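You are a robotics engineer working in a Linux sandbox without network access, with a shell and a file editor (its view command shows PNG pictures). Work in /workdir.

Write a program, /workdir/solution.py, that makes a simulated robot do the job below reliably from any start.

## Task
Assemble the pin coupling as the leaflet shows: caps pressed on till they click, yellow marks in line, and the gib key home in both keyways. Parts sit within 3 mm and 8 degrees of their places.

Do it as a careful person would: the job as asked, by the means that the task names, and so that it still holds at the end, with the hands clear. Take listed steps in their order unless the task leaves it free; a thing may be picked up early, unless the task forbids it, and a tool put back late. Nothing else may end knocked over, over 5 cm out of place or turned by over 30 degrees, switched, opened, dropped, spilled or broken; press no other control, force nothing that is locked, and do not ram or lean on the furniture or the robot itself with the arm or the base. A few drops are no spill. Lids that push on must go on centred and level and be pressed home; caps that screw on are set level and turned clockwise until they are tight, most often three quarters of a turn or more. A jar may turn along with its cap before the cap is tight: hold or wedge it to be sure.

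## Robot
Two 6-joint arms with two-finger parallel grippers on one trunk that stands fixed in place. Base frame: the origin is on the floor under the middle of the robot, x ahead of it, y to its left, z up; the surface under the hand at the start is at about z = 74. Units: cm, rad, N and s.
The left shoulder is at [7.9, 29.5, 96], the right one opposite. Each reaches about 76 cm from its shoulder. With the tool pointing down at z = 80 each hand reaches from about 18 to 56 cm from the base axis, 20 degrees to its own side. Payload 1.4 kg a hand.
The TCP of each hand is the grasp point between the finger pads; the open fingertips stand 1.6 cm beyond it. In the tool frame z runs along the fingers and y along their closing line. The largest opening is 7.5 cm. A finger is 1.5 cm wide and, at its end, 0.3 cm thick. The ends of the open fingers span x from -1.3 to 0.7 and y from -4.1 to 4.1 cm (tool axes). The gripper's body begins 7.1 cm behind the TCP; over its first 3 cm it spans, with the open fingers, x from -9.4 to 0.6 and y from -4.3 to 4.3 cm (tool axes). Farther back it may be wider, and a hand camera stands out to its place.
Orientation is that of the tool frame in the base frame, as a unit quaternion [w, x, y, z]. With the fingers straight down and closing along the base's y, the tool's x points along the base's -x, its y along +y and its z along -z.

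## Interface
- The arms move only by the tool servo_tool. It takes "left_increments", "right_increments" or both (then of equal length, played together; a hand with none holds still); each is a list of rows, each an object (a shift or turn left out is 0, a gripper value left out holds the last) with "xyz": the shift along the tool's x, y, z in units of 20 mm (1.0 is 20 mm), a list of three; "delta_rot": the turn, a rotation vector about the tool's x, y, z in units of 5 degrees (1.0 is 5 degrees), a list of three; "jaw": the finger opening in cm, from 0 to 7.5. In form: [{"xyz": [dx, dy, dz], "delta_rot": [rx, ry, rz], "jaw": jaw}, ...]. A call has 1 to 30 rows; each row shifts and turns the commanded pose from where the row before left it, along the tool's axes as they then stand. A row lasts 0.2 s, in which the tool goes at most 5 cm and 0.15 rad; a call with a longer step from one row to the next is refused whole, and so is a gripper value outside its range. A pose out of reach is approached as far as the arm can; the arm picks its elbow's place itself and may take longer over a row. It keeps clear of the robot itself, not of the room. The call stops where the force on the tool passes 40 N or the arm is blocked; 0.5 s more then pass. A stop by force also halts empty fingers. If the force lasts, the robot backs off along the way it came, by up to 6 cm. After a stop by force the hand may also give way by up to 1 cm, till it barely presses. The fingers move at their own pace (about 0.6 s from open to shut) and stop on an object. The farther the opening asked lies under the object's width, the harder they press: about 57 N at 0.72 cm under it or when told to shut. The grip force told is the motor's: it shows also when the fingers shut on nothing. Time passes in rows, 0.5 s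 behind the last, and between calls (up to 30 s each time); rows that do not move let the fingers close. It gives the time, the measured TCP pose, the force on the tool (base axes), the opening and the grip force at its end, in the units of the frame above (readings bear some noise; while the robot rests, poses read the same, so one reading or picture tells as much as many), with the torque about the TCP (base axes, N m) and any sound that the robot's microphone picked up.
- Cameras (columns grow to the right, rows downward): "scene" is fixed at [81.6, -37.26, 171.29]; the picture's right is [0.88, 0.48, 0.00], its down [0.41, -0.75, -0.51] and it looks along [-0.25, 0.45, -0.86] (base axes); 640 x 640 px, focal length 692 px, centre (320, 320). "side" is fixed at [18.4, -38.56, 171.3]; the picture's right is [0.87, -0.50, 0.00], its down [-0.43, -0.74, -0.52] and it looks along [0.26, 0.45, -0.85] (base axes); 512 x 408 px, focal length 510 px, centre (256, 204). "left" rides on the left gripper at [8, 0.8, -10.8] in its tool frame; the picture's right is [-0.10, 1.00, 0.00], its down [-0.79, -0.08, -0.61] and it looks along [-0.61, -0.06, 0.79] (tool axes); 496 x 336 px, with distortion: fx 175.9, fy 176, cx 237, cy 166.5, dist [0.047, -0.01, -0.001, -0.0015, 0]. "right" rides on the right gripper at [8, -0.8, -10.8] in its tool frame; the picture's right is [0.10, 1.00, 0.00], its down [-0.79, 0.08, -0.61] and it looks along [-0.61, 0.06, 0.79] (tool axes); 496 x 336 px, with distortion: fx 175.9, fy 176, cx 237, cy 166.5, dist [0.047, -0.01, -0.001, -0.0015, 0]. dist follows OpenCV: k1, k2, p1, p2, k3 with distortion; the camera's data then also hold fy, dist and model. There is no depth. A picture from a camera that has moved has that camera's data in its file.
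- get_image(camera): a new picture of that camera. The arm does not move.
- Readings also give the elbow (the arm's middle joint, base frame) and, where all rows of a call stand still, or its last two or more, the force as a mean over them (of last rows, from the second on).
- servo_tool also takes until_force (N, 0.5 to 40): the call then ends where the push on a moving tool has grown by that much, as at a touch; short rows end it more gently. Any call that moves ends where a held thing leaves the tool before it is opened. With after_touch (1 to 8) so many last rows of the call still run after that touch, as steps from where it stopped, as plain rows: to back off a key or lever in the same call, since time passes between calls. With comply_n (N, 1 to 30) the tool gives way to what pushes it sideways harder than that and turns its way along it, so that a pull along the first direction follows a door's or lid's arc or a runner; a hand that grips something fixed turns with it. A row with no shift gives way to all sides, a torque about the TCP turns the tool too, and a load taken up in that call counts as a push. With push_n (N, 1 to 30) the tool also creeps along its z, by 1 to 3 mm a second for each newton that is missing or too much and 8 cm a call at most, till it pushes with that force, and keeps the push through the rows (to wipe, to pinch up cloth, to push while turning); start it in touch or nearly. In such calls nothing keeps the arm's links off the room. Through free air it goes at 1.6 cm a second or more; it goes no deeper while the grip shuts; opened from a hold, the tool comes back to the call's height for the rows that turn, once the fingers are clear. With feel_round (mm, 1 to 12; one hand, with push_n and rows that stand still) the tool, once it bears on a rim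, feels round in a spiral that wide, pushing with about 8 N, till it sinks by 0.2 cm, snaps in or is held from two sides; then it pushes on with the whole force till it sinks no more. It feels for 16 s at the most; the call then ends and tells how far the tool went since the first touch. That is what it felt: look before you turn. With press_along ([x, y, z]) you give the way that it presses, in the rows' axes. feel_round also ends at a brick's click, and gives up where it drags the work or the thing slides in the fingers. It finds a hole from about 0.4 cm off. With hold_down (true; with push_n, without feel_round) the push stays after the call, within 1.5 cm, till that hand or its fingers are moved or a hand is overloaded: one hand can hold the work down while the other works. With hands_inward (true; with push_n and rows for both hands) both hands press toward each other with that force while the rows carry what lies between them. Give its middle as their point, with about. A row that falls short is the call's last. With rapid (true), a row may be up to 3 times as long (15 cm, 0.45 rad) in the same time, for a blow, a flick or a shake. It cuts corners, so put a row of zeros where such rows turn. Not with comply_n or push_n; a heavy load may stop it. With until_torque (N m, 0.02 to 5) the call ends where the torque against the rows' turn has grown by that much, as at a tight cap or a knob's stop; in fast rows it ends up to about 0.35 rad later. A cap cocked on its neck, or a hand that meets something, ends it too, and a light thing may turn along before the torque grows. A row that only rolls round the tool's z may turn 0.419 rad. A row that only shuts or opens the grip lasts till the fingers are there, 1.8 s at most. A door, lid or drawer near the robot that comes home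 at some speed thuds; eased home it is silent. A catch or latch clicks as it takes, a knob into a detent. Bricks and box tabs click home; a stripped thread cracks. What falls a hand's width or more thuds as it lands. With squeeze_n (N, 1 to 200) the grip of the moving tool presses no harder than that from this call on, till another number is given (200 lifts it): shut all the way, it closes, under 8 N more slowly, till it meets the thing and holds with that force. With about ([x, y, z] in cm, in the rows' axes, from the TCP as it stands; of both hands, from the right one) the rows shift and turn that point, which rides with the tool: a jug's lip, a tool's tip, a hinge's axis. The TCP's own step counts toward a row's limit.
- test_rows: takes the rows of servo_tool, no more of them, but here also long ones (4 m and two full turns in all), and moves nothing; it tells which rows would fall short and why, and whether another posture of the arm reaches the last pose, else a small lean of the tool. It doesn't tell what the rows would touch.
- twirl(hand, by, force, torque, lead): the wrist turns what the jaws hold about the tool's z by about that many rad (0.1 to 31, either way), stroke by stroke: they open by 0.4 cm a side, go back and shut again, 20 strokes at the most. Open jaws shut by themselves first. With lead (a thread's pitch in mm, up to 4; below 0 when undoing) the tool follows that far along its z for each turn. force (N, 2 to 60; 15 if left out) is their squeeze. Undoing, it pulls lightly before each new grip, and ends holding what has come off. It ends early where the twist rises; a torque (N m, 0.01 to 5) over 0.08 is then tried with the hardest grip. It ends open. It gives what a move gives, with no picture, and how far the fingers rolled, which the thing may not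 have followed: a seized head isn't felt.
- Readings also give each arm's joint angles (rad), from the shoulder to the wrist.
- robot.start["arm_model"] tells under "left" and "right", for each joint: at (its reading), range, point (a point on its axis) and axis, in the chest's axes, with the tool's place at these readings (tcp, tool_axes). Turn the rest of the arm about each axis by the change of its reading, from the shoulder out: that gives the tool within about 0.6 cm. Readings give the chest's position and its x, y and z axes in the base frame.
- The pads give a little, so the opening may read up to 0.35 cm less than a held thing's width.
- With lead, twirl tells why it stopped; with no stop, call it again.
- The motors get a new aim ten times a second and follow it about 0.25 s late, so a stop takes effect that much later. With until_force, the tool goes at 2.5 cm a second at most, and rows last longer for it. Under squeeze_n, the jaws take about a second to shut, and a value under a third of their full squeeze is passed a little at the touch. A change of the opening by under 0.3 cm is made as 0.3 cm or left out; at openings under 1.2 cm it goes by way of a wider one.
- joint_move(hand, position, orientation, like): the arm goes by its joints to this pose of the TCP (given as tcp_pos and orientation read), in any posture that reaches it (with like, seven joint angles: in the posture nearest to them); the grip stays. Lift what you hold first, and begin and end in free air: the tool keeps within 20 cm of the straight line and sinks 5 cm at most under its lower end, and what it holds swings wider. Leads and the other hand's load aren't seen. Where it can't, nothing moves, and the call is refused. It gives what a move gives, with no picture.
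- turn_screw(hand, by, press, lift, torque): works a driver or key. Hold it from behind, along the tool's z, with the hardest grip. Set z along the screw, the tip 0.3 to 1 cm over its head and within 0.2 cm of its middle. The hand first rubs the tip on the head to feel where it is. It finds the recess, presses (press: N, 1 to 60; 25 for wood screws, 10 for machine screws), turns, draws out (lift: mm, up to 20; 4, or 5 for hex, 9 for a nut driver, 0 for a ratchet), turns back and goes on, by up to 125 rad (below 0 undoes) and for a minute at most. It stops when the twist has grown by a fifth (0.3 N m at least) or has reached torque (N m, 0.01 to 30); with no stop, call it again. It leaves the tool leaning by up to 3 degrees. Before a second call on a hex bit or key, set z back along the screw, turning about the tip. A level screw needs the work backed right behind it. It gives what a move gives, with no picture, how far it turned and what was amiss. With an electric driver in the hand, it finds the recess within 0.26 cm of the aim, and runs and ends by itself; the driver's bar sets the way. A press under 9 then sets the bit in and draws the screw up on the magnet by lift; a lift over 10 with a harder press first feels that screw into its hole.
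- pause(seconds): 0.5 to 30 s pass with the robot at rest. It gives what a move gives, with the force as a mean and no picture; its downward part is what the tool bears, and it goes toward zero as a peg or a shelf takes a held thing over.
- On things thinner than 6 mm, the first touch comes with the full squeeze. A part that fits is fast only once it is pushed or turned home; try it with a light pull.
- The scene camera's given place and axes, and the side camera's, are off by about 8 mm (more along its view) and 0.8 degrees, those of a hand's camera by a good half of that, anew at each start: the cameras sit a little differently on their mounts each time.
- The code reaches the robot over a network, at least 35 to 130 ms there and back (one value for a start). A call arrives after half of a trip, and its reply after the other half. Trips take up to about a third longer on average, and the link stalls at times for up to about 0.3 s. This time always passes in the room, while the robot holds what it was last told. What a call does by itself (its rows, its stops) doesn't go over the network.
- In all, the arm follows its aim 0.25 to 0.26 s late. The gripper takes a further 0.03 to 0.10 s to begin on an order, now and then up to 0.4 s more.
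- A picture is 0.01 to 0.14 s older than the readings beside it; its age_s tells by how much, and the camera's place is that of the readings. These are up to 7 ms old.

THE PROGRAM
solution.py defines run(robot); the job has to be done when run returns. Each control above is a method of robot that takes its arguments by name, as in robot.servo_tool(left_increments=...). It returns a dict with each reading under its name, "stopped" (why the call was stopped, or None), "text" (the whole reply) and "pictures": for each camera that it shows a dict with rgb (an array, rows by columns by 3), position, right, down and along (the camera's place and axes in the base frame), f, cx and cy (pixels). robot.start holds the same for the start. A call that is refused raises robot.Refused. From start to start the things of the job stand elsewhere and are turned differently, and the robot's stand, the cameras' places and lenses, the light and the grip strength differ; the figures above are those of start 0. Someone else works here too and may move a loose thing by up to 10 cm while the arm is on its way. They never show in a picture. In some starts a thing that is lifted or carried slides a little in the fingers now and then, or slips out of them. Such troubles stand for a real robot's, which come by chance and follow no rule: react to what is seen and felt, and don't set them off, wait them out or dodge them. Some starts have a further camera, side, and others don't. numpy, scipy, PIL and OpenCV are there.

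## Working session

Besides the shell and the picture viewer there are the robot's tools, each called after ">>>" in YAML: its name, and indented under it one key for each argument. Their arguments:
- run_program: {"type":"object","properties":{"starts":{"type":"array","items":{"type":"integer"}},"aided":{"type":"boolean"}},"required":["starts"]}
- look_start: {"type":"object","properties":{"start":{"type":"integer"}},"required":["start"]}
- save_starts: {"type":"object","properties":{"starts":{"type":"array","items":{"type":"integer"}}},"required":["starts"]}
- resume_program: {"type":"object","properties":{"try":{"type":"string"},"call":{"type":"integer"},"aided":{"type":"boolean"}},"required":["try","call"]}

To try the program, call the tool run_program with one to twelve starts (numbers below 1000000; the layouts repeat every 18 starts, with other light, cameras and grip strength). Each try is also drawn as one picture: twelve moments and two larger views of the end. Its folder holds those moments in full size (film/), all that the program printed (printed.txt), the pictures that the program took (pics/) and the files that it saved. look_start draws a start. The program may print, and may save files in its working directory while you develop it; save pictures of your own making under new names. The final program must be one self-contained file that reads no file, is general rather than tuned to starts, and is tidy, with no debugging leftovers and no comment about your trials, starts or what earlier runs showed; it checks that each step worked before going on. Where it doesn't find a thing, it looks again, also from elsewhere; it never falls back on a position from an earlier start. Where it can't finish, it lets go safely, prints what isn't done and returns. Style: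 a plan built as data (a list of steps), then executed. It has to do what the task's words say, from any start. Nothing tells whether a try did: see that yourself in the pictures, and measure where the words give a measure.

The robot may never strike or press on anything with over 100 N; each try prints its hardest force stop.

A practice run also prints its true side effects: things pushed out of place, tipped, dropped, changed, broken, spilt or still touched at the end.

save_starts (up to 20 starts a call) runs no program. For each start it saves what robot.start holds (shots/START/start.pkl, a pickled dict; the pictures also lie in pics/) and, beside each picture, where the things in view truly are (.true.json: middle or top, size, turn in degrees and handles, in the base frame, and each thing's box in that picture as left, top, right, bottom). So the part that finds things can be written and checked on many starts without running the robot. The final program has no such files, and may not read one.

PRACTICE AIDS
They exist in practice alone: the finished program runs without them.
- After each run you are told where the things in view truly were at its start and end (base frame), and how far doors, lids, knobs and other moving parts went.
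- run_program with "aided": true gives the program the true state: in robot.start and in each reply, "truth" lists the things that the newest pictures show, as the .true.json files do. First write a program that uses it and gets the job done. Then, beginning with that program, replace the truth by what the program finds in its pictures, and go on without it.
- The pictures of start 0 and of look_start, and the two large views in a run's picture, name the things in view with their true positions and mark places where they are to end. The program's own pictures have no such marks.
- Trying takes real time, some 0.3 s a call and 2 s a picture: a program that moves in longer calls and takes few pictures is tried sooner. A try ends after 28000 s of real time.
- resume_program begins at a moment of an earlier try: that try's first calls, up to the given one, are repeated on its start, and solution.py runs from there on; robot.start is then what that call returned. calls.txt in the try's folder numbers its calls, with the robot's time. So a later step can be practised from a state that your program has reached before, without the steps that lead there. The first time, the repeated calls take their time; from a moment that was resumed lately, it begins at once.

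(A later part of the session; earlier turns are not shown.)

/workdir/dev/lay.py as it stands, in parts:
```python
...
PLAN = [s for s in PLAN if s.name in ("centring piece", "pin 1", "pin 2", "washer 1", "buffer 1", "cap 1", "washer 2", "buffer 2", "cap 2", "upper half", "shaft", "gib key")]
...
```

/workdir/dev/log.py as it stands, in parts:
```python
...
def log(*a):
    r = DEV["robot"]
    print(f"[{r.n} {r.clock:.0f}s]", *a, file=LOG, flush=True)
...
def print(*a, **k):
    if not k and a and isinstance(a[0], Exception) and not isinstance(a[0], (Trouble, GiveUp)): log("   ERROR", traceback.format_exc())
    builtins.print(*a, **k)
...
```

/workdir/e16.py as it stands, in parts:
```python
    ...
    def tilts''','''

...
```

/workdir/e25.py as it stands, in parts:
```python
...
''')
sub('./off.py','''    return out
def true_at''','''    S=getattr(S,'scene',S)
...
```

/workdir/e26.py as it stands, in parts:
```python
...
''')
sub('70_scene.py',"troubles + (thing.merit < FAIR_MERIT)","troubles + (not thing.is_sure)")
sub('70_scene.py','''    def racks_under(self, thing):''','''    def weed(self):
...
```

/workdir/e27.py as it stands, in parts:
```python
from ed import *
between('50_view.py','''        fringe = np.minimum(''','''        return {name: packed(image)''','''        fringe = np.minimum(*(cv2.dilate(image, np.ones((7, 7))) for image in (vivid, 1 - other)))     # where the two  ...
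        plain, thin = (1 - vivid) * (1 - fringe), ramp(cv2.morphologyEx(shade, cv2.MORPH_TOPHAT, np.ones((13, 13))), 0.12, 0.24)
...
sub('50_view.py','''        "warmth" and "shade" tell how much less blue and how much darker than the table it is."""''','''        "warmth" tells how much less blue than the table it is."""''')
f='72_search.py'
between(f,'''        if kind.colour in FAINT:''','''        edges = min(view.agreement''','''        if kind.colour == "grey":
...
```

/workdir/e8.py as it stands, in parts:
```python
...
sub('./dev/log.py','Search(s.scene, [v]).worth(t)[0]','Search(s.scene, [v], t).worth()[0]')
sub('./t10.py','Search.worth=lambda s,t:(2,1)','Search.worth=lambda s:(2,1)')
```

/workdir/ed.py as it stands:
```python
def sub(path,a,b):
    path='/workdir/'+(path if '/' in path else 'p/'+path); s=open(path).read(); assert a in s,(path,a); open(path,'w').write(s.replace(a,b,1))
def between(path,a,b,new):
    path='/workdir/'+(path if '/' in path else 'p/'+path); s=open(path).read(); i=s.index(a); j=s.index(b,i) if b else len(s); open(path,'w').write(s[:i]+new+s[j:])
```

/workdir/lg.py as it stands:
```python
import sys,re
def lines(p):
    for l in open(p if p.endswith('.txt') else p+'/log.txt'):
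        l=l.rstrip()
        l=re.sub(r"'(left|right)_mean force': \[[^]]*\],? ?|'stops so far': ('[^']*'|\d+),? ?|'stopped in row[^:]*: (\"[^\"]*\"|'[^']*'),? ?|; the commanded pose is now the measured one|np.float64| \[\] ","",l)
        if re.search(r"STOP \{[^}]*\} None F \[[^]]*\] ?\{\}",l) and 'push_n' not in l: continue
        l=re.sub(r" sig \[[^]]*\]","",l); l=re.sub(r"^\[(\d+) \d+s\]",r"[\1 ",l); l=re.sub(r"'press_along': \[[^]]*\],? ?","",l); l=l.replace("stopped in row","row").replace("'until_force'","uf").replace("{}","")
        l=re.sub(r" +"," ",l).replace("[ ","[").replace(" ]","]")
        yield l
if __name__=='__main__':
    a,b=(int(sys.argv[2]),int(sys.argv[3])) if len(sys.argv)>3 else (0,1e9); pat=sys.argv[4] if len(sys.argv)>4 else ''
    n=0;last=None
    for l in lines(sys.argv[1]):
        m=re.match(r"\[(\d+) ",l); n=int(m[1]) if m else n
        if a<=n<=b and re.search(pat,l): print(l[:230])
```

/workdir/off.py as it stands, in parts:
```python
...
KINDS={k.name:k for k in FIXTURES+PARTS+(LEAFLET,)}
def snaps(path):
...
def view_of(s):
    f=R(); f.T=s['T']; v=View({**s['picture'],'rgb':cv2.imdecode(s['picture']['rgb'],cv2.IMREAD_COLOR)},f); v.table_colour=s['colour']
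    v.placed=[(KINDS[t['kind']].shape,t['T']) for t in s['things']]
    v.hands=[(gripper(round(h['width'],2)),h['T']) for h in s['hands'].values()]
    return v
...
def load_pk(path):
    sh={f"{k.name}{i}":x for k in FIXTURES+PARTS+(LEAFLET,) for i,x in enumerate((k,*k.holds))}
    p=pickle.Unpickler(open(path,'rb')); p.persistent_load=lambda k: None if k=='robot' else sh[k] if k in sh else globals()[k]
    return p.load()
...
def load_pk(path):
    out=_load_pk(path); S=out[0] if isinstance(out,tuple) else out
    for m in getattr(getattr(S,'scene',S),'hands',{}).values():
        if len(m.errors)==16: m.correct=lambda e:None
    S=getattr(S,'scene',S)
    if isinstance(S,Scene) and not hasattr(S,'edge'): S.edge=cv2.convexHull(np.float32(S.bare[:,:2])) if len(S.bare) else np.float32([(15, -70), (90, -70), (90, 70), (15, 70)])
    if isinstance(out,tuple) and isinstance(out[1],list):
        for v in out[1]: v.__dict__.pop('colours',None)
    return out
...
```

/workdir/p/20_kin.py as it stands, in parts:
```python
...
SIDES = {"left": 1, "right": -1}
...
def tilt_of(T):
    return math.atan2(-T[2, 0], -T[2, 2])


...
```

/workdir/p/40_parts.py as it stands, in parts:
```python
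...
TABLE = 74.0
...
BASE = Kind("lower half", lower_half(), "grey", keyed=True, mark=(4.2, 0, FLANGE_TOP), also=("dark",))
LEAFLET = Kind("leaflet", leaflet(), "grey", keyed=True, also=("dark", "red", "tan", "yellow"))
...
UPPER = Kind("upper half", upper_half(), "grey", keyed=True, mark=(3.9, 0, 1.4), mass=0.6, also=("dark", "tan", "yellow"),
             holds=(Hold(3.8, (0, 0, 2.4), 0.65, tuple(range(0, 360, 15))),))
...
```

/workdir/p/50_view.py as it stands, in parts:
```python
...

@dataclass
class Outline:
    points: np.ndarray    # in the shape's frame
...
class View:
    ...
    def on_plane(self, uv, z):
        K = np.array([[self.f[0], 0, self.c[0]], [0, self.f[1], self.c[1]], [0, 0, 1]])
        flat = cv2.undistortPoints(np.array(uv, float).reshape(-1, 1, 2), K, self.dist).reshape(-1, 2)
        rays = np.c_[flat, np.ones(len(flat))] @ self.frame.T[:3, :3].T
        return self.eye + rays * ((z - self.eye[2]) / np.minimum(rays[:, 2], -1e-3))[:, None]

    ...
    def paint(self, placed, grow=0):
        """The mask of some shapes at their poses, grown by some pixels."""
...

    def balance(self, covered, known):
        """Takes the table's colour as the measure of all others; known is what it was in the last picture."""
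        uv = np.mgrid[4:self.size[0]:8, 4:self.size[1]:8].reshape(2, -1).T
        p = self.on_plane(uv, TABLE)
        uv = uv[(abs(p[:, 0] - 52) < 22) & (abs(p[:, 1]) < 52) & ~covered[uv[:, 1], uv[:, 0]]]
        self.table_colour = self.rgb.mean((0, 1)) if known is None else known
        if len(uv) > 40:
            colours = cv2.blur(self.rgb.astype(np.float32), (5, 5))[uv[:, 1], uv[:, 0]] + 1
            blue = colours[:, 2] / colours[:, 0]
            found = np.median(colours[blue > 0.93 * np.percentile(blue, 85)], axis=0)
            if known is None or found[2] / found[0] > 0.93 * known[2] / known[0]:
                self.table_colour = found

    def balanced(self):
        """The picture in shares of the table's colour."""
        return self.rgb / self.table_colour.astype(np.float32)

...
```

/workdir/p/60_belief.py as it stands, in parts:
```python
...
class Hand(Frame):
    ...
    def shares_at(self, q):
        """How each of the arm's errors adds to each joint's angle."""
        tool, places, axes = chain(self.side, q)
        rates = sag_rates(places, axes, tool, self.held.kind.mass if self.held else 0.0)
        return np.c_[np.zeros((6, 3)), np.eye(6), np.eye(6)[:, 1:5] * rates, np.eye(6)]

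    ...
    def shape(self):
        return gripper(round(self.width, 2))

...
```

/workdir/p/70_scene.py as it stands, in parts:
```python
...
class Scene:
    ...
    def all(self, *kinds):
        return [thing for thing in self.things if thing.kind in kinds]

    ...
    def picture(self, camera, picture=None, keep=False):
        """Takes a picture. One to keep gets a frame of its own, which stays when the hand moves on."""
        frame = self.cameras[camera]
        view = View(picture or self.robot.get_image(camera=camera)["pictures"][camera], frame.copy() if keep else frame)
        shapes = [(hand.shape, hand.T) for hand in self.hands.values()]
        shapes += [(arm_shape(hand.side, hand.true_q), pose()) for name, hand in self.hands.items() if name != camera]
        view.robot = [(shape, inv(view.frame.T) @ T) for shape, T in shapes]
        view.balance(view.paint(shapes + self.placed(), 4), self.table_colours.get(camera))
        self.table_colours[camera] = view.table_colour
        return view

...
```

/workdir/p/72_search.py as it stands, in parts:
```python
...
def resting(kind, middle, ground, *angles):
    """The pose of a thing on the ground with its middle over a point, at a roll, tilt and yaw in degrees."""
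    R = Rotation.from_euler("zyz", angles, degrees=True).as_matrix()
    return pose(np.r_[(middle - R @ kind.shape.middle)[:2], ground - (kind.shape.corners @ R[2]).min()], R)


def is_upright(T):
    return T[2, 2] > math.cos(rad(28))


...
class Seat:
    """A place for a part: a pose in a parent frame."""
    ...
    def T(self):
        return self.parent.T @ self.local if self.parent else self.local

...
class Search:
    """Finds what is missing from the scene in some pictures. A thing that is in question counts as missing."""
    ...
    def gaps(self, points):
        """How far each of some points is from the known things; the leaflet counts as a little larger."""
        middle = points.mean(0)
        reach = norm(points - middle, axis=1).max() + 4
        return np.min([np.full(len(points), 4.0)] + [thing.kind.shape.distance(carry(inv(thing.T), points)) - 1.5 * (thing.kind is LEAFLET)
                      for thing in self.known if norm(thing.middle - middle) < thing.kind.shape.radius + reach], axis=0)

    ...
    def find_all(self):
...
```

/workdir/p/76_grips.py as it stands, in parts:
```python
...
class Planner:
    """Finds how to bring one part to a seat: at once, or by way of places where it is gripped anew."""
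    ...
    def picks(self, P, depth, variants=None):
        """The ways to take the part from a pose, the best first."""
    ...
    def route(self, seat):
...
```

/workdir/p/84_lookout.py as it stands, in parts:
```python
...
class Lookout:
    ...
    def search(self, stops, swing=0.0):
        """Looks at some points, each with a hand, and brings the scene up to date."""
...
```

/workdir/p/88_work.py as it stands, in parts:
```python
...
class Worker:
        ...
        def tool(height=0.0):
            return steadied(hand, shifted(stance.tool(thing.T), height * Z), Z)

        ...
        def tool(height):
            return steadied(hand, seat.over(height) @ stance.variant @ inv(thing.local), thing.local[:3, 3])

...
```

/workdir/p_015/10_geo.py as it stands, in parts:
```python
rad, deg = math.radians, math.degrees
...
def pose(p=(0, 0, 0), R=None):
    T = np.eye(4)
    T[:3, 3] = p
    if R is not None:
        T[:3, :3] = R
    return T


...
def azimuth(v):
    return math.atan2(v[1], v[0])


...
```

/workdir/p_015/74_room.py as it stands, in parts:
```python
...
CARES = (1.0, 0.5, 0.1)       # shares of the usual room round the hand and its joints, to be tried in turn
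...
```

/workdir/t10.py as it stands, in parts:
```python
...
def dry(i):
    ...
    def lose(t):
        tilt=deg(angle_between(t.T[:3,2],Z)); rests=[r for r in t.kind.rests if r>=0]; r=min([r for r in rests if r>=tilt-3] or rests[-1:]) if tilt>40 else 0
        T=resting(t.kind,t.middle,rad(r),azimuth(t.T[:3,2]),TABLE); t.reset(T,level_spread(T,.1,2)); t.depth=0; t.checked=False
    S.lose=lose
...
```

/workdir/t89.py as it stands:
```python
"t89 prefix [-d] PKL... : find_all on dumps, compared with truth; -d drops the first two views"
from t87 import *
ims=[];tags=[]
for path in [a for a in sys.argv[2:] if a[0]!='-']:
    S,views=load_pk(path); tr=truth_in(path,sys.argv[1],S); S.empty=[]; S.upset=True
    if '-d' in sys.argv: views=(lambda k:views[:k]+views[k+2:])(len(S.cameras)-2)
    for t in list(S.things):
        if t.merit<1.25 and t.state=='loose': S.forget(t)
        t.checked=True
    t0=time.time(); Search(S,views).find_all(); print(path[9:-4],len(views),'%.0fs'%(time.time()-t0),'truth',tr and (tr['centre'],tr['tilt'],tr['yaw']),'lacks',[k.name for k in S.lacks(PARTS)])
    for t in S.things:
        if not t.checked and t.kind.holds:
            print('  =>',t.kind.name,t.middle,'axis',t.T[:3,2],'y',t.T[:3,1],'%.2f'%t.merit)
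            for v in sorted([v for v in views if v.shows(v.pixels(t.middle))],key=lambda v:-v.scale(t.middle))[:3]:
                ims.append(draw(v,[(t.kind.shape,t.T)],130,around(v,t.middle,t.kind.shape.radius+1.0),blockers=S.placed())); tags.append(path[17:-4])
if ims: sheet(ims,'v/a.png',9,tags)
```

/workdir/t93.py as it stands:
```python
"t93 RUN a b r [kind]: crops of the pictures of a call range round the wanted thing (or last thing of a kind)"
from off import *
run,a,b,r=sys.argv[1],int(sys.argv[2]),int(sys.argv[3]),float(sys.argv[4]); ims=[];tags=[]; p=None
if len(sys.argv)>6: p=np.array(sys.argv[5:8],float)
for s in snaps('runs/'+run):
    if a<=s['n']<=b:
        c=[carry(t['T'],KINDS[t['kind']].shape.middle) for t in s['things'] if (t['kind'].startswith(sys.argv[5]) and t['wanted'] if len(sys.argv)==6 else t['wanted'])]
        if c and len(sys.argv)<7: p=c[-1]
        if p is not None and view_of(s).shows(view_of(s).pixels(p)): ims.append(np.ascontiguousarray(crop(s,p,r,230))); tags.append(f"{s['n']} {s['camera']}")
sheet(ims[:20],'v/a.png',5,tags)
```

View /workdir/v/a.png

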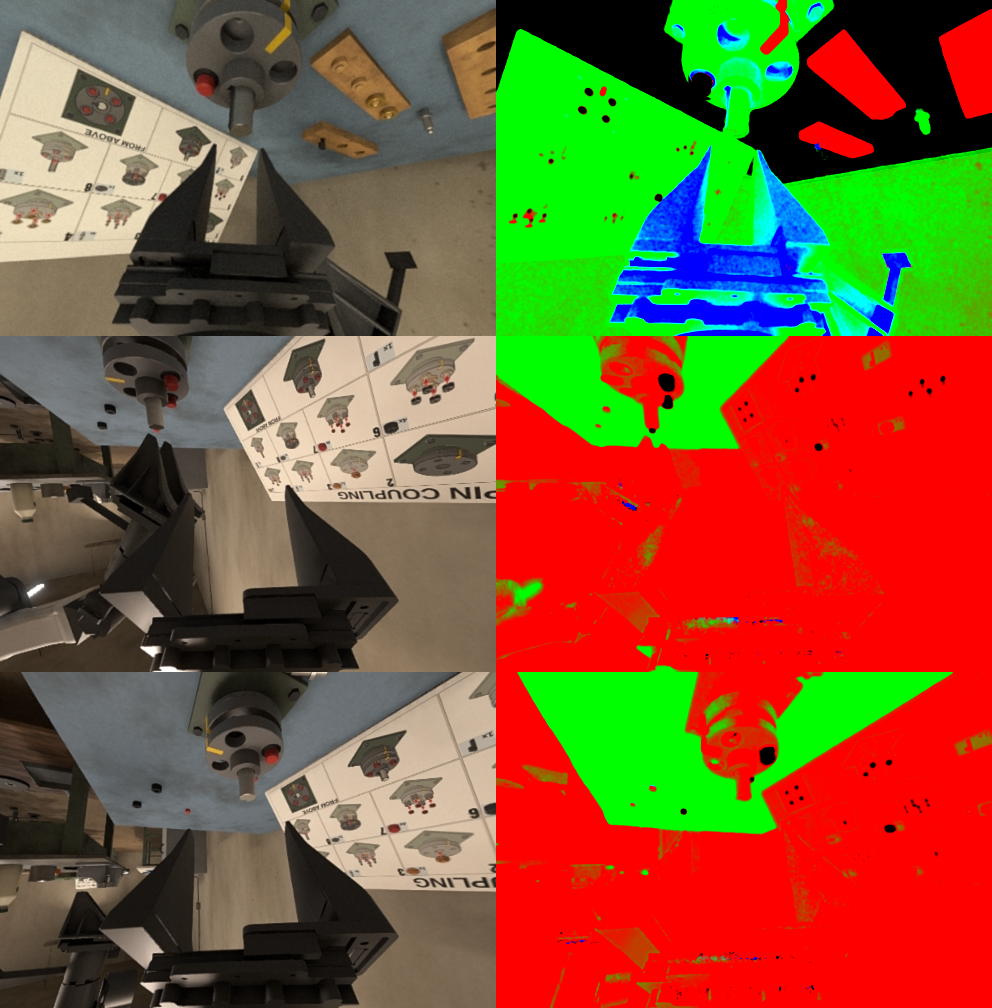

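```bash
cd /workdir && cat > e28.py <<'EOF'
from ed import *
between('50_view.py','''    def balance(self, covered, known):''','''    def balanced(self):''','''    def balance(self, covered, colours):
        """Takes the table's colour as the measure of all others. It is added to those that the camera's earlier
        pictures gave, and their middle one is taken if it is unlike them."""
        uv = np.mgrid[4:self.size[0]:8, 4:self.size[1]:8].reshape(2, -1).T
        p = self.on_plane(uv, TABLE)
        uv = uv[(abs(p[:, 0] - 52) < 22) & (abs(p[:, 1]) < 52) & ~covered[uv[:, 1], uv[:, 0]]]
        if len(uv) > 40:
            samples = cv2.blur(self.rgb.astype(np.float32), (5, 5))[uv[:, 1], uv[:, 0]] + 1
            samples = samples[samples[:, 0] >= 0.4 * np.percentile(samples[:, 0], 70)]
            colours.append(np.median(samples[blueness(samples) > 0.93 * np.percentile(blueness(samples), 85)], axis=0))
        colours = colours or [self.rgb.mean((0, 1))]
        usual, last = sorted(colours, key=blueness)[len(colours) // 2], colours[-1]
        self.table_colour = last if 0.93 < blueness(last) / blueness(usual) < 1.1 and last[0] > 0.4 * usual[0] else usual

''')
sub('50_view.py','''@dataclass
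class Outline:''','''def blueness(colours):
    return colours[..., 2] / colours[..., 0]


@dataclass
class Outline:''')
sub('70_scene.py','''self.table_colours.get(camera))
        self.table_colours[camera] = view.table_colour
''','''self.table_colours.setdefault(camera, []))
''')
EOF
python3 e28.py; cat > t95.py <<'EOF'
"table colours: new rule against the old on recorded pictures"
from off import *
for run in sys.argv[1:]:
    hist={}; out=[]; rng={}
    for s in snaps('runs/'+run)[::2]:
        v=view_of(s); old=s['colour']; v.balance(v.paint(v.placed+v.hands,4),hist.setdefault(s['camera'],[])); new=v.table_colour
        rng.setdefault(s['camera'],[]).append((blueness(new),new[0],new is not hist[s['camera']][-1] if hist[s['camera']] else 1))
        if abs(np.log(blueness(new)/blueness(old)))>.04 or abs(np.log(new[0]/old[0]))>.25: out.append((s['n'],s['camera'],old.round().astype(int).tolist(),new.round().astype(int).tolist()))
    print(run,{c:(np.percentile(np.array(r)[:,0],[0,50,100]),np.percentile(np.array(r)[:,1],[0,50,100]).astype(int),int(np.array(r)[:,2].sum())) for c,r in rng.items() if c in SIDES},len(out),out[:2])
EOF
python3 t95.py 015_start96 015_start100 015_start103 015_start93 015_start94 015_start105 | sed 's/array//g'
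```

```text
015_start96 {'left': (([1.03, 1.07, 1.1 ]), ([ 67,  98, 118]), 0), 'right': (([1.06, 1.09, 1.11]), ([ 76,  99, 116]), 0)} 37 [(867, 'left', [18, 22, 26], [84, 87, 89]), (955, 'left', [18, 22, 26], [104, 109, 111])]
015_start100 {'left': (([1.09, 1.15, 1.17]), ([ 62,  90, 108]), 0), 'right': (([1.1 , 1.14, 1.16]), ([ 63,  90, 104]), 0)} 0 []
015_start103 {'left': (([1.01, 1.03, 1.07]), ([ 73,  94, 114]), 0), 'right': (([1.02, 1.06, 1.07]), ([ 65,  89, 107]), 0)} 0 []
015_start93 {'left': (([1.22, 1.23, 1.25]), ([ 75,  95, 123]), 0), 'right': (([1.3 , 1.33, 1.37]), ([ 63,  96, 116]), 0)} 0 []
015_start94 {'left': (([1.11, 1.15, 1.17]), ([ 76,  93, 111]), 0), 'right': (([1.08, 1.11, 1.14]), ([ 65,  97, 119]), 0)} 0 []
015_start105 {'left': (([1.05, 1.08, 1.11]), ([ 81, 109, 129]), 0), 'right': (([1.01, 1.04, 1.08]), ([ 52,  97, 116]), 0)} 0 []
```

```bash
cd /workdir && python3 t93.py 015_start95 705 724 7 56.9 -4 75.3
```

```text
(no output)
```

View /workdir/v/a.png

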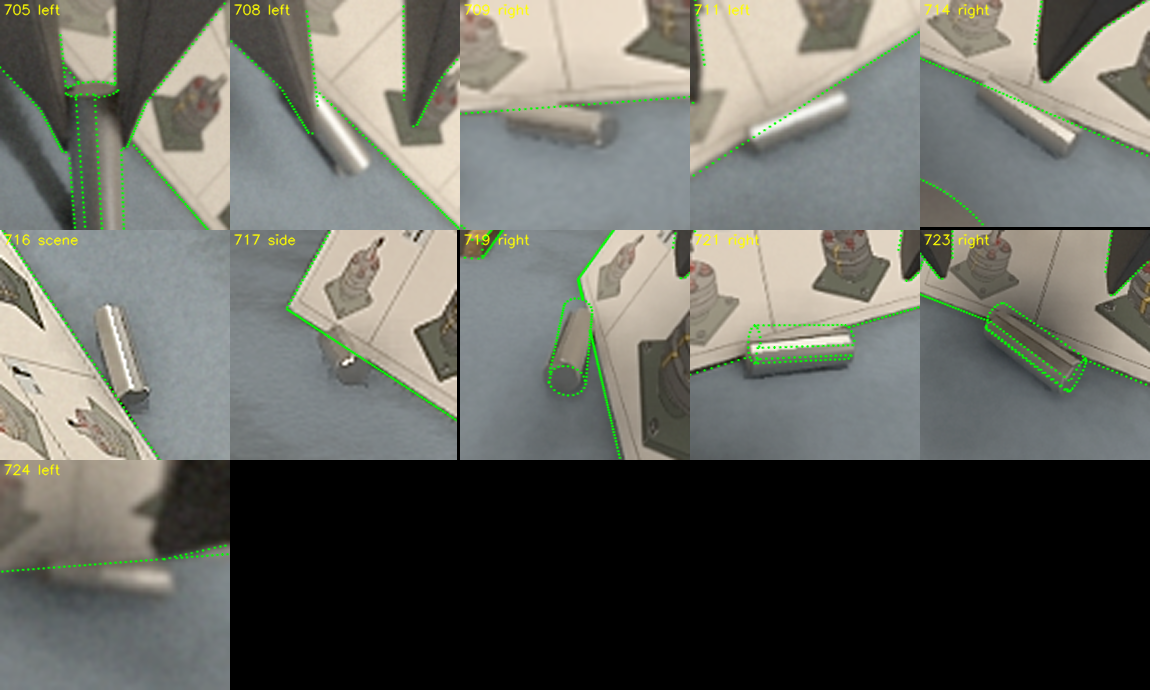

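```bash
cd /workdir && python3 - <<'EOF'
from ed import *
f='72_search.py'
sub(f,"; the leaflet counts as a little larger.",".")
sub(f," - 1.5 * (thing.kind is LEAFLET)","")
EOF
(python3 cap.py 015_start93 shaft 981 995 > v/cap1.txt 2>&1 &); python3 cap.py 015_start95 shaft 707 720; sleep 20; cat v/cap1.txt t77.py t76.py; python3 t89.py keywayed -d v/search_015_start95_717.pkl v/search_015_start93_991.pkl
```

```text
saved 717 6
saved 991 6
from t76 import *
import cProfile,pstats
for spec in sys.argv[1:]:
    name,seed,*tilt=spec.split(':'); S,th,seat,path=case(name,int(seed),*map(float,tilt))
    for care in CARES:
        t0=time.time(); P=Planner(S,th,care); pk=P.picks(th.T,0); t1=time.time(); route=P.route(seat)
        print(spec,care,th.middle,'yaw %.0f'%deg(azimuth(th.T[:3,2])),len(pk),[(p.hand.name[0],p.grip.hold.width,round(deg(tilt_of(p.tool(th.T)))),round(p.cost,1)) for p in pk[:4]],'%.1fs %.1fs'%(t1-t0,time.time()-t1),route.pick and ('D' if route.seat is seat else 'S' if is_upright(route.seat.T) else 'B'),flush=True)
        if route.pick: break
"Monte Carlo: is there a route for a part dropped at random?"
from off import *
import glob,random
STEP={'centring piece':'centringpiece','pin':'pin3','washer':'washer2','buffer':'buffer2','cap':'cap2','shaft':'shaft','gib key':'gibkey'}
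def case(name,seed,tilt=None):
    rng=np.random.default_rng(seed); kind=KINDS[name]
    paths=sorted(glob.glob(f'runs/014_*/state_*_{STEP[name]}.pkl')); path=paths[seed%len(paths)]
    W,done=load_pk(path); S=W.scene; S.empty=[]; S.upset=True; S.shunned=[]
    step=[s for s in PLAN if s.name.replace(' ','')==STEP[name]][0]
    seat=Seat(done[step.on],pose(step.at),step.rims,step.bite,step.force,step.clicks)
    th=[t for t in S.all(kind) if t.state=='loose'][0]; a=th.middle
    tilts=[t for t in kind.rests if t] or [0]
    while True:
        p=a+(seat.T[:3,3]-a)*rng.uniform(.1,.9)+np.r_[rng.normal(0,4,2),0]
        T=resting(kind,p,rad(tilt if tilt is not None else tilts[rng.integers(len(tilts))]),rng.uniform(0,6.3),TABLE)
        if Search(S,[],th).gaps(carry(T,kind.shape.skin)).min()>0 and 22<p[0]<72: break
    th.reset(T,level_spread(T,.1,2)); th.depth=0; th.turn_known=kind is not SHAFT; th.merit=1.6
    return S,th,seat,path
if __name__=='__main__':
  for name in sys.argv[2:]:
    name,_,tilt=name.partition('@'); res=[]; t0=time.time()
    for seed in range(int(sys.argv[1])):
        S,th,seat,path=case(name,seed,float(tilt) if tilt else None); r='-'
        for care in CARES:
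            P=Planner(S,th,care); route=P.route(seat)
            if route.pick:
                r=('D' if route.seat is seat else 'S' if is_upright(route.seat.T) else 'B')+{1.0:'',.5:"'",.1:'"'}[care]; break
        else:
            r='x' if not P.picks(th.T,0) else 'n'
            r+=f"({seed}:{th.middle[0]:.0f},{th.middle[1]:.0f} g{Search(S,[],th).gaps(carry(th.T,th.kind.shape.skin)).min():.1f})"
        res.append(r)
    print(name,tilt,'%.0fs'%(time.time()-t0),' '.join(res),flush=True)
015_start95_717 4 4s truth ([58.2, -4.1, 75.0], 90, 171.0) lacks ['shaft', 'washer']
  => shaft [56.86 -3.61 75.02] axis [-0.16 -0.99 -0.01] y [ 0.99 -0.16  0.  ] 1.46
015_start93_991 4 6s truth ([70.1, 10.1, 75.0], 90, 16.0) lacks ['washer']
  => shaft [71.24  8.33 74.96] axis [-0.24  0.97 -0.  ] y [-0.97 -0.24 -0.  ] 1.79
```

```bash
cd /workdir && python3 - <<'EOF'
from ed import *
sub('./off.py',"if len(m.errors)==16: m.correct=lambda e:None","if len(m.errors)==16: m.correct=lambda e:None; m.errors=np.r_[0,0,0,m.errors]; m.shares=m.shares_at(m.q)")
sub('./t76.py',"T=resting(kind,p,rad(tilt if tilt is not None else tilts[rng.integers(len(tilts))]),rng.uniform(0,6.3),TABLE)","T=resting(kind,p,TABLE,rng.choice(kind.rolls),tilt if tilt is not None else tilts[rng.integers(len(tilts))],rng.uniform(0,360))")
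sub('./t10.py',"T=resting(t.kind,t.middle,rad(r),azimuth(t.T[:3,2]),TABLE)","T=resting(t.kind,t.middle,TABLE,0,r,deg(azimuth(t.T[:3,2])))")
EOF
cat > t96.py <<'EOF'
"t96 kindname step PKL...: find, then plan"
from off import *
for path in sys.argv[3:]:
    S,views=load_pk(path); S.empty=[]; S.upset=True; views=(lambda k:views[:k]+views[k+2:])(len(S.cameras)-2); Search(S,views).find_all()
    th=max([t for t in S.all(KINDS[sys.argv[1]]) if t.state=='loose'],key=lambda t:(not is_upright(t.T),t.merit)); step=[s for s in PLAN if s.name==sys.argv[2]][0]
    seat=Seat(S.all(UPPER if step.on=='upper half' else BASE)[0],pose(step.at),step.rims,step.bite)
    for care in CARES:
        t0=time.time(); P=Planner(S,th,care); pk=P.picks(th.T,0); t1=time.time(); route=P.route(seat)
        print(path[9:-4],care,th.middle,'yaw %.0f'%deg(azimuth(th.T[:3,2])),len(pk),[(p.hand.name[0],p.grip.hold.width,round(deg(tilt_of(p.tool(th.T)))),round(p.cost,1)) for p in pk[:4]],'%.1fs %.1fs'%(t1-t0,time.time()-t1),route.pick and ('D' if route.seat is seat else 'S' if is_upright(route.seat.T) else 'B'),flush=True)
        if route.pick: break
EOF
python3 t96.py shaft shaft v/search_015_start95_717.pkl v/search_015_start93_991.pkl; sed -n 1,73p p/20_kin.py | grep -n -E "LOW|HIGH|def leeway" -A1 | head -30
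```

```text
015_start95_717 1.0 [56.86 -3.61 75.02] yaw -99 21 [('r', 2.0, 33, np.float64(1.6)), ('r', 2.0, 33, np.float64(1.7)), ('r', 2.0, 40, np.float64(1.8)), ('r', 2.0, 40, np.float64(1.8))] 0.3s 1.6s S
015_start93_991 1.0 [71.24  8.33 74.96] yaw 104 0 [] 0.1s 0.1s None
015_start93_991 0.5 [71.24  8.33 74.96] yaw 104 0 [] 0.1s 0.1s None
015_start93_991 0.1 [71.24  8.33 74.96] yaw 104 0 [] 0.1s 0.1s None
11:LOW = np.array([-2.58, -1.53, -3.0, -1.53, -1.53, -2.05])
12:HIGH = np.array([2.58, 2.05, 3.05, 1.53, 1.53, 2.05])
13-DOWN = np.diag([-1.0, 1.0, -1.0])
--
46:def leeway(q):
47-    """How far the joints are from their limits; the elbow counts by the turn of the hand that it could make up for."""
48:    return min((q - LOW).min(), (HIGH - q).min(), 0.3 * (q[2] - FOREARM_BEND - 0.2))
49-
```

```bash
cd /workdir && python3 lg.py runs/015_start98 669 690 | cut -c1-150; python3 lg.py runs/015_start96 849 868 | cut -c1-150;  python3 t93.py 015_start98 676 690 5.5; cp v/a.png v/b.png; python3 t93.py 015_start96 856 868 5.5;  python3 -c "
import cv2,numpy as np
a,b=cv2.imread('v/b.png'),cv2.imread('v/a.png'); w=max(a.shape[1],b.shape[1]); cv2.imwrite('v/a.png',np.vstack([np.pad(x,((0,0),(0,w-x.shape[1]),(0,0))) for x in (a,b)]))"
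```

```text
[669 forget shaft [40.61 4.97 74.96]
[669 INSPECTED ('shaft', array([42.97, 2.99, 75.01]), 'axis', array([-0.78, 0.62, 0.]), 1.59, [0.7, 0.81, 0.76])
[669 PICK shaft [45.39 1.06 75.01] lying left tilt 46 head -39 open 3.4 cost 0.9
[671 confirm [45.38 1.12 75.01] rate/sur (0.71, 0.1)
[673 confirm [45.38 1.12 75.02] rate/sur (0.68, 0.5)
[678 picked w 1.88 F 60.1 grip err mm/deg [-0.42 0. 0.32 -0. 0.48 -0.18]
[680 SLIP shaft own
[680 PUT shaft [36. 28. 74.] () None
[682 obs off [5.56 -6.81 30.26] lean 2.8 yaw 0.5 sha:0.46/1
[683 STOP {uf: 8.0} row 14 (left hand): force F [3.3 -3.4 4.2]
[684 obs off [1.55 1.94 8.72] lean 1.7 yaw -0.7 sha:0.46/2
[685 STOP {uf: 13.0} row 6 (left hand): force F [1.3 -2.1 2.2]
[686 obs off [-0.07 0.96 7.12] lean 0.2 yaw -0.2 sha:0.43/1
[686 insert -> True {'feel': False}
[689 obs off [0. 0. 0.] lean 0.0 yaw 0.0
[689 judge -0.08 [-0.08] at [0. 0. 0.] lean 0
[849 forget shaft [56.75 30.67 74.98]
[849 INSPECTED ('shaft', array([57.11, 33.75, 74.98]), 'axis', array([-0.09, -1. , -0.]), 1.71, [0.79, 0.77, 0.89])
[849 PICK shaft [57.39 36.83 74.98] lying left tilt -25 head -95 open 2.5 cost 4.1
[851 confirm [57.38 36.79 74.98] rate/sur (0.92, 0.4)
[853 confirm [57.39 36.8 74.98] rate/sur (0.92, 0.4)
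[858 picked w 1.93 F 58.0 grip err mm/deg [-2.97 0. 0.49 -0. 0.29 -0.27]
[860 PUT shaft [42. -12. 74.] () None
[862 obs off [-1.48 4.32 31.69] lean 2.2 yaw -0.1 low:0.76/3 sha:0.85/3
[864 obs off [5.15 -7.46 0.1] lean 2.1 yaw 0.1 low:0.69/3 sha:0.82/0
[864 insert -> True {'feel': False}
[867 obs off [0.14 -4.32 -1.03] lean 0.1 yaw 0.5 low:0.73/2 sha:0.66/3
[867 judge -0.13 [-0.13] at [2.27 -3.67 -1.03] lean 0
```

View /workdir/v/a.png

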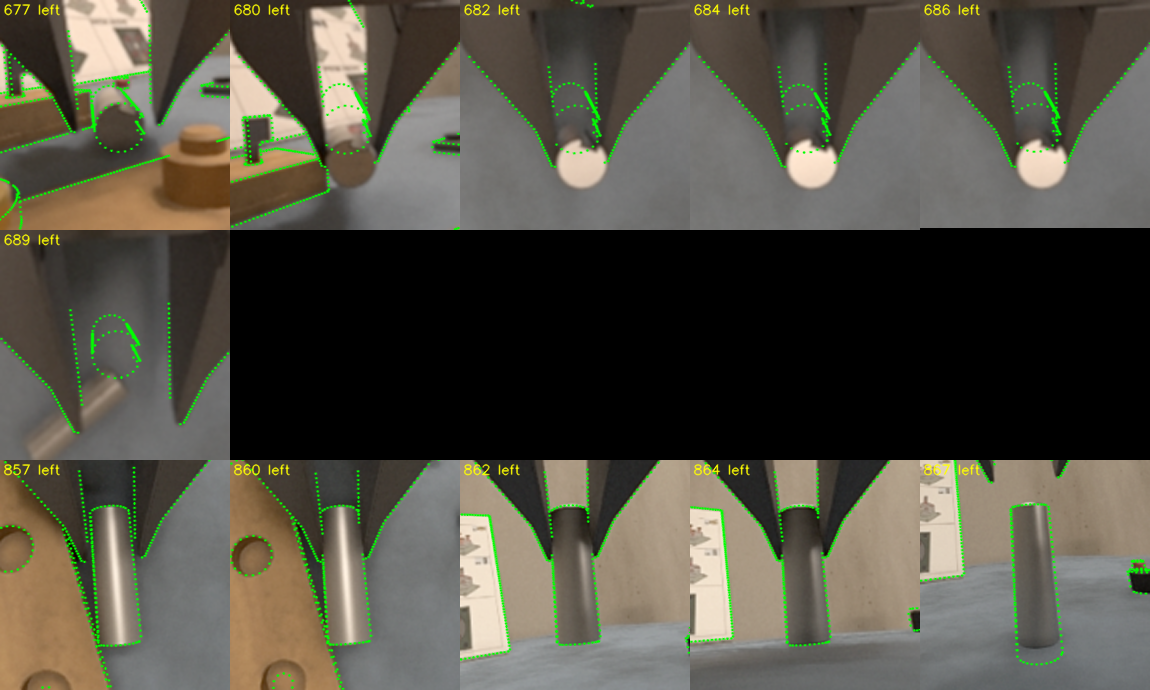

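```bash
cd /workdir && cat > t97.py <<'EOF'
"condensed story of the lay exercises of a kind"
import sys,re,lg
kind=sys.argv[1]
for s in sys.argv[2:]:
    on=False; out=[]
    for l in lg.lines('runs/'+(s if '_' in s else '015_start'+s)):
        m=re.match(r"\[(\d+) (\w+)(.*)",l)
        if not m: continue
        n,w,rest=m.groups()
        if w=='LAY': on=rest.strip().startswith(kind)
        if w=='STEP': on=rest.strip().startswith(kind)
        if not on: continue
        f=lambda p:(re.search(p,rest) or [0,''])[1]
        if w=='LAY': out.append(f"\n  {n} LAY az {f(r'axis .*? (-?[0-9.]+)]')}")
        elif w=='STEP': out.append(f"STEP")
        elif w=='PICK': out.append(f"{n}:pick{'L' if 'lying' in rest else ''}({f(r'(left|right)')[0]} t{f(r'tilt (-?[0-9]+)')} o{f(r'open ([0-9.]+)')})")
        elif w=='PUT': out.append('put'+('T' if 'None' in rest else 'R' if 'rack' in rest else ''))
        elif w=='watch': out.append(f"t{f(r'tilt (-?[0-9]+)')}")
        elif w=='TROUBLE': out.append(f"{n}!"+rest.strip().replace('the ','').replace(kind,'')[:22].strip())
        elif w in('FAILED','LAYFAIL','AGAIN','SLIP','NOLAY'): out.append(w)
        elif w=='INSPECTED': out.append('I'+(f"({f(r'axis.*?, .*?, (-?[0-9.]+) ?]')},{f(r'[]][)], ([0-9.]+), [[]')})" if 'None' not in rest[:6] else '-'))
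        elif w=='insert' and 'False {' in rest: out.append('nocatch')
        elif w=='STOP' and 'passed' in rest: out.append(f'{n}:40N')
    print(s,' '.join(out))
EOF
python3 t97.py cap 90 91 92 93 94 95 96 98 99 100 103 105
```

```text
90 
  512 LAY az 0.37 512:pick(l t51 o3.0) putT STEP I(1.,1.7) 546:pick(l t25 o3.0) 557!fingers missed I(-0.,1.67) 564:pick(l t25 o3.0) put t25 
  599 LAY az -0.85 599:pickL(r t51 o2.5) putT STEP I(-1.,1.75) 634:pickL(r t33 o3.0) putT I(1.,1.47) 660:pick(l t25 o3.0) put t24
91 
  383 LAY az 0.37 383:pick(r t-25 o3.0) putT STEP I(0.,1.68) 418:pickL(l t51 o3.0) put t-37 AGAIN 452:pick(l t32 o3.0) NOLAY NOLAY STEP 470:pick(r t33 o3.0) put t32 nocatch t32
92 
  368 LAY az 0.37 368:pick(r t51 o3.0) putT STEP I(1.,1.6) 402:pick(r t25 o3.0) 413!fingers missed I(1.,1.6) 419:pick(r t25 o3.0) put t25 
  448 LAY az 0.37 448:pick(r t51 o3.0) putT SLIP I(-1.,1.71) 
  485 LAY az -0.85 485:pickL(r t46 o3.0) putT STEP I(-1.,1.73) 520:pickL(r t46 o3.0) putT I(1.,1.53) 545:pick(r t15 o3.0) put t13 nocatch t11 nocatch t8 nocatch 609!doesn't go in putT 617:pick(r t15 o3.0) put t15 nocatch t10 nocatch t5 nocatch 675!doesn't go in putT 682:pick(r t15 o3.0) put t15 nocatch t16 nocatch t16 nocatch 756!doesn't go in putT 764:pick(l t33 o3.0) put t32 nocatch t33 SLIP 821!hasn't stayed in its 832:pick(r t33 o3.0) put t34 nocatch t36
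93 
  502 LAY az 0.37 502:pick(r t-25 o3.0) putT STEP I(1.,1.67) 537:pick(r t25 o3.0) put t24 nocatch t22 nocatch t20 nocatch 607!doesn't go in putT 616:pick(r t25 o3.0) put t24 
  647 LAY az 0.37 647:pick(r t51 o3.0) putT I(1.,1.58) NOLAY STEP 678:pick(r t25 o3.0) 689!fingers missed I(1.,1.57) 695:pick(r t25 o3.0) put t25 nocatch t21 nocatch t17 nocatch 764!doesn't go in putT 773:pick(r t25 o3.0) put t24 nocatch t23 nocatch t21 SLIP 843!hasn't stayed in its I(1.,1.62) 861:pick(r t25 o3.0) 872!fingers missed I(1.,1.57) 878:pick(r t5 o3.0) put t5
94 
  448 LAY az 0.37 448:pick(r t40 o3.0) putT STEP I(1.,1.63) 484:pick(r t33 o2.5) put t32 nocatch t27 nocatch t22 nocatch 557!doesn't go in putT 566:pick(r t25 o3.0) put t25 nocatch t27 
  604 LAY az 0.37 604:pick(r t-25 o3.0) putT I(0.,1.71) 
  645 LAY az -0.85 645:pickL(r t-15 o3.67) putT STEP I(-1.,1.87) 679:pickL(r t33 o3.0) putT I(1.,1.48) 703:pick(r t25 o3.0) put t26
95 
  434 LAY az 0.37 434:pick(r t51 o3.0) putT STEP I(0.,1.73) 469:pickL(r t-25 o3.0) put t63 nocatch t62 517:40N AGAIN 524:pick(r t26 o3.0) 
  542 LAY az 0.37 542:pick(r t-25 o3.0) putT I(0.,1.8) NOLAY STEP 579:pickL(r t51 o3.0) put t-37 nocatch t-35 AGAIN 625:pick(r t16 o3.0)
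96 
  459 LAY az 0.37 459:pick(l t-25 o3.0) putT STEP I(0.,1.74) 493:pickL(l t46 o3.0) put t-39 nocatch t-38 nocatch t-36 nocatch 565!doesn't go in putT I(1.,1.58) 581:pick(l t33 o3.0) 590:40N 592!fingers missed I(0.,1.62) 599:pick(r t40 o3.0) put t40 nocatch t41 
  652 LAY az -0.85 652:pickL(l t40 o3.0) putT STEP I(-1.,1.86) 686:pickL(l t33 o3.0) putT I(1.,1.46) 710:pick(r t33 o3.0) put t32 nocatch t33
98 
  425 LAY az 0.37 425:pick(r t51 o3.0) putT STEP I(1.,1.75) 460:pick(r t15 o3.0) put t14 nocatch t12 nocatch t13 nocatch 528!doesn't go in putT 537:pick(r t15 o3.0) put t14 NOLAY NOLAY STEP 565:pick(r t15 o3.0) put t14
99 
  473 LAY az 0.37 473:pick(r t46 o3.0) putT STEP I(0.,1.49) 506:pickL(r t-15 o3.0) put t73 532:40N AGAIN 540:pick(l t32 o3.0) 
  559 LAY az 0.37 559:pick(r t51 o3.0) putT I(1.,1.43) NOLAY STEP 595:pick(r t33 o3.0) 606!fingers missed I- 612!a close look shows no I(-1.,1.64) 630:pickL(r t40 o3.0) putT I(1.,1.25) 654:pick(r t33 o3.0) put t33
100 
  527 LAY az 0.37 527:pick(r t51 o3.0) putT STEP I(-1.,1.73) 562:pickL(r t33 o3.0) putT I(-1.,1.82) 586:pickL(r t33 o3.0) putT I(-1.,1.81) 616:pickL(r t25 o3.0) putT I(1.,1.51) 645:pick(r t33 o3.0) put t34 nocatch t35 
  690 LAY az 0.37 690:pick(r t-25 o3.0) putT I(1.,1.61) NOLAY STEP 725:pick(r t25 o3.0) 736!fingers missed I- 742!a close look shows no 753:pick(r t46 o3.0) put t46 nocatch t48 SLIP AGAIN 803:pick(r t33 o3.0) AGAIN 827:pick(r t32 o3.0)
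103 
  392 LAY az 0.37 392:pick(r t46 o3.0) putT STEP I(1.,1.59) 427:pick(r t33 o3.0) put t32 nocatch t33 462!left fingers 473:pick(l t33 o3.0) put t34 
  502 LAY az 0.37 502:pick(r t-25 o3.0) putT I(1.,1.45) NOLAY STEP 536:pick(r t25 o3.0) 547!fingers missed I- 553!a close look shows no I(1.,1.6) 570:pick(r t25 o3.0) put t26
105 
  518 LAY az 0.37 518:pick(r t-25 o3.0) putT STEP I(-0.,1.56) 552:pickL(r t51 o3.0) put t-34 nocatch t-32 nocatch 593:40N t-32 AGAIN 629:pick(r t32 o3.0) 
  650 LAY az 0.37 650:pick(r t-25 o3.0) putT I(-0.,1.71) NOLAY STEP 683:pickL(r t46 o3.0) put t-42 AGAIN 725:pick(r t32 o3.0)/workdir/t97.py:13: FutureWarning: Possible nested set at position 20
  f=lambda p:(re.search(p,rest) or [0,''])[1]
```

```bash
cd /workdir && python3 lg.py runs/015_start90 535 575 | cut -c1-150; python3 lg.py runs/015_start98 455 500 | cut -c1-150;  python3 t93.py 015_start90 542 556 2.6; cp v/a.png v/b.png; python3 t93.py 015_start98 466 486 2.6;  python3 -c "
import cv2,numpy as np
a,b=cv2.imread('v/b.png'),cv2.imread('v/a.png'); w=max(a.shape[1],b.shape[1]); cv2.imwrite('v/a.png',np.vstack([np.pad(x,((0,0),(0,w-x.shape[1]),(0,0))) for x in (b[:0],a,b)]))"
```

```text
[539 forget pin [48.99 44.68 76.23]
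[539 forget washer [48.66 10.7 79.19]
[539 forget washer [50.47 9.53 79.2]
[539 forget washer [48.72 10.58 79.19]
[539 FOUND ('cap', array([42.7 , 13.91, 74.56]), 'axis', array([-0., -0., 1.]), 1.72, [0.68, 0.75, 0.86])
[539 forget pin [56.37 42.21 75.06]
[539 forget pin [57.64 48.01 75.85]
[539 forget washer [48.79 10.45 79.19]
[539 forget washer [48.75 10.43 79.19]
[539 SEARCHED [('upper ', [65, -19], 1.9), ('lower ', [51, 9], 1.7), ('leafle', [77, 14], 1.7), ('washer', [47, 36], 2.0), ('pin ra', [38, 36], 1.9), 
[546 forget cap [42.7 13.91 74.01]
[546 INSPECTED ('cap', array([42.9 , 13.83, 74.55]), 'axis', array([-0., -0., 1.]), 1.7, [0.52, 0.73, 0.83])
[546 PICK cap [42.9 13.83 74.] left tilt 25 head -30 open 3.0 cost 0.8
[548 confirm [43.02 13.72 73.98] rate/sur (0.73, 1.3)
[550 confirm [43.04 13.71 73.97] rate/sur (0.73, 0.9)
[557 TROUBLE the fingers missed the cap
[564 forget cap [43.02 13.7 74.]
[564 INSPECTED ('cap', array([43.48, 13.48, 74.8]), 'axis', array([0.51, 0.86, -0.]), 1.67, [0.88, 0.78, 0.8])
[564 PICK cap [46.23 -2.2 74.] left tilt 25 head -45 open 3.0 cost 0.9
[566 confirm [46.22 -2.21 74.] rate/sur (0.92, 0.1)
[568 confirm [46.21 -2.22 73.99] rate/sur (0.87, 0.1)
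[573 picked w 1.5 F 33.7 grip err mm/deg [0.55 0. 0.94 -0. -0.05 0.4]
[575 PUT cap [53.74 10.96 81.8] (0.6,) pin
[460 forget cap [35.13 -6.32 74.01]
[460 INSPECTED ('cap', array([35.29, -6.42, 74.56]), 'axis', array([-0., 0., 1.]), 1.75, [0.78, 0.64, 0.49])
[460 PICK cap [35.29 -6.42 74.01] right tilt 15 head 45 open 3.0 cost 0.7
[462 confirm [35.31 -6.11 74.] rate/sur (0.76, 0.7)
[464 confirm [35.31 -6.1 73.99] rate/sur (0.76, 0.3)
[469 picked w 1.68 F 34.9 grip err mm/deg [1.16 -0. 1.08 -0. -0.65 0.04]
[471 PUT cap [42.74 -12.95 81.79] (0.6,) pin
[473 watch from [9.08 32.13 10.52] right tilt 14 head 30
[475 obs off [-1.79 -2. 24.26] lean 0.2 low:0.75/2 pin:0.75/0 cap:0.61/1 | low:0.73/2 pin:0.52/0 cap:0.24/10
[478 obs off [-1.05 0.9 11.95] lean 0.4 low:0.76/5 pin:0.58/1 cap:0.53/1 | low:0.73/0 pin:0.53/0 cap:0.37/4
[481 obs off [1.23 0.88 11.15] lean 0.5 low:0.76/2 pin:0.59/1 cap:0.52/1 | low:0.73/0 pin:0.49/0 cap:0.39/0
[484 obs off [-0.56 -0.86 10.35] lean 0.8 low:0.77/6 pin:0.57/0 cap:0.57/2 | low:0.73/0 pin:0.51/0 cap:0.30/2
[485 STOP {uf: 8.0} row 5 (right hand): force F [-7.5 -2.2 2.1]
[487 obs off [-0.58 -0.48 8.8] lean 0.7 low:0.77/1 pin:0.71/1 cap:0.57/1 | low:0.73/0 pin:0.59/0 cap:0.32/0
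[488 STOP {uf: 13.0} row 5 (right hand): force F [-7. -2.4 2.7]
[490 obs off [-0.71 -0.46 8.6] lean 1.0 low:0.77/1 pin:0.72/1 cap:0.61/2 | low:0.72/0 pin:0.59/0
[490 insert -> False {'feel': False}
[493 watch from [-7.17 26.33 8.99] right tilt 12 head 1
[495 obs off [0.54 -0.47 22.39] lean 0.8 low:0.75/2 pin:0.83/2 cap:0.41/1 | low:0.77/4 pin:0.41/1
[498 obs off [-0.74 -0.35 13.46] lean 0.9 low:0.76/1 pin:0.64/1 cap:0.32/0 | low:0.77/2 pin:0.38/1 cap:0.33/5
[499 STOP {uf: 8.0} row 5 (right hand): force F [-1.5 -0.3 -0.5]
```

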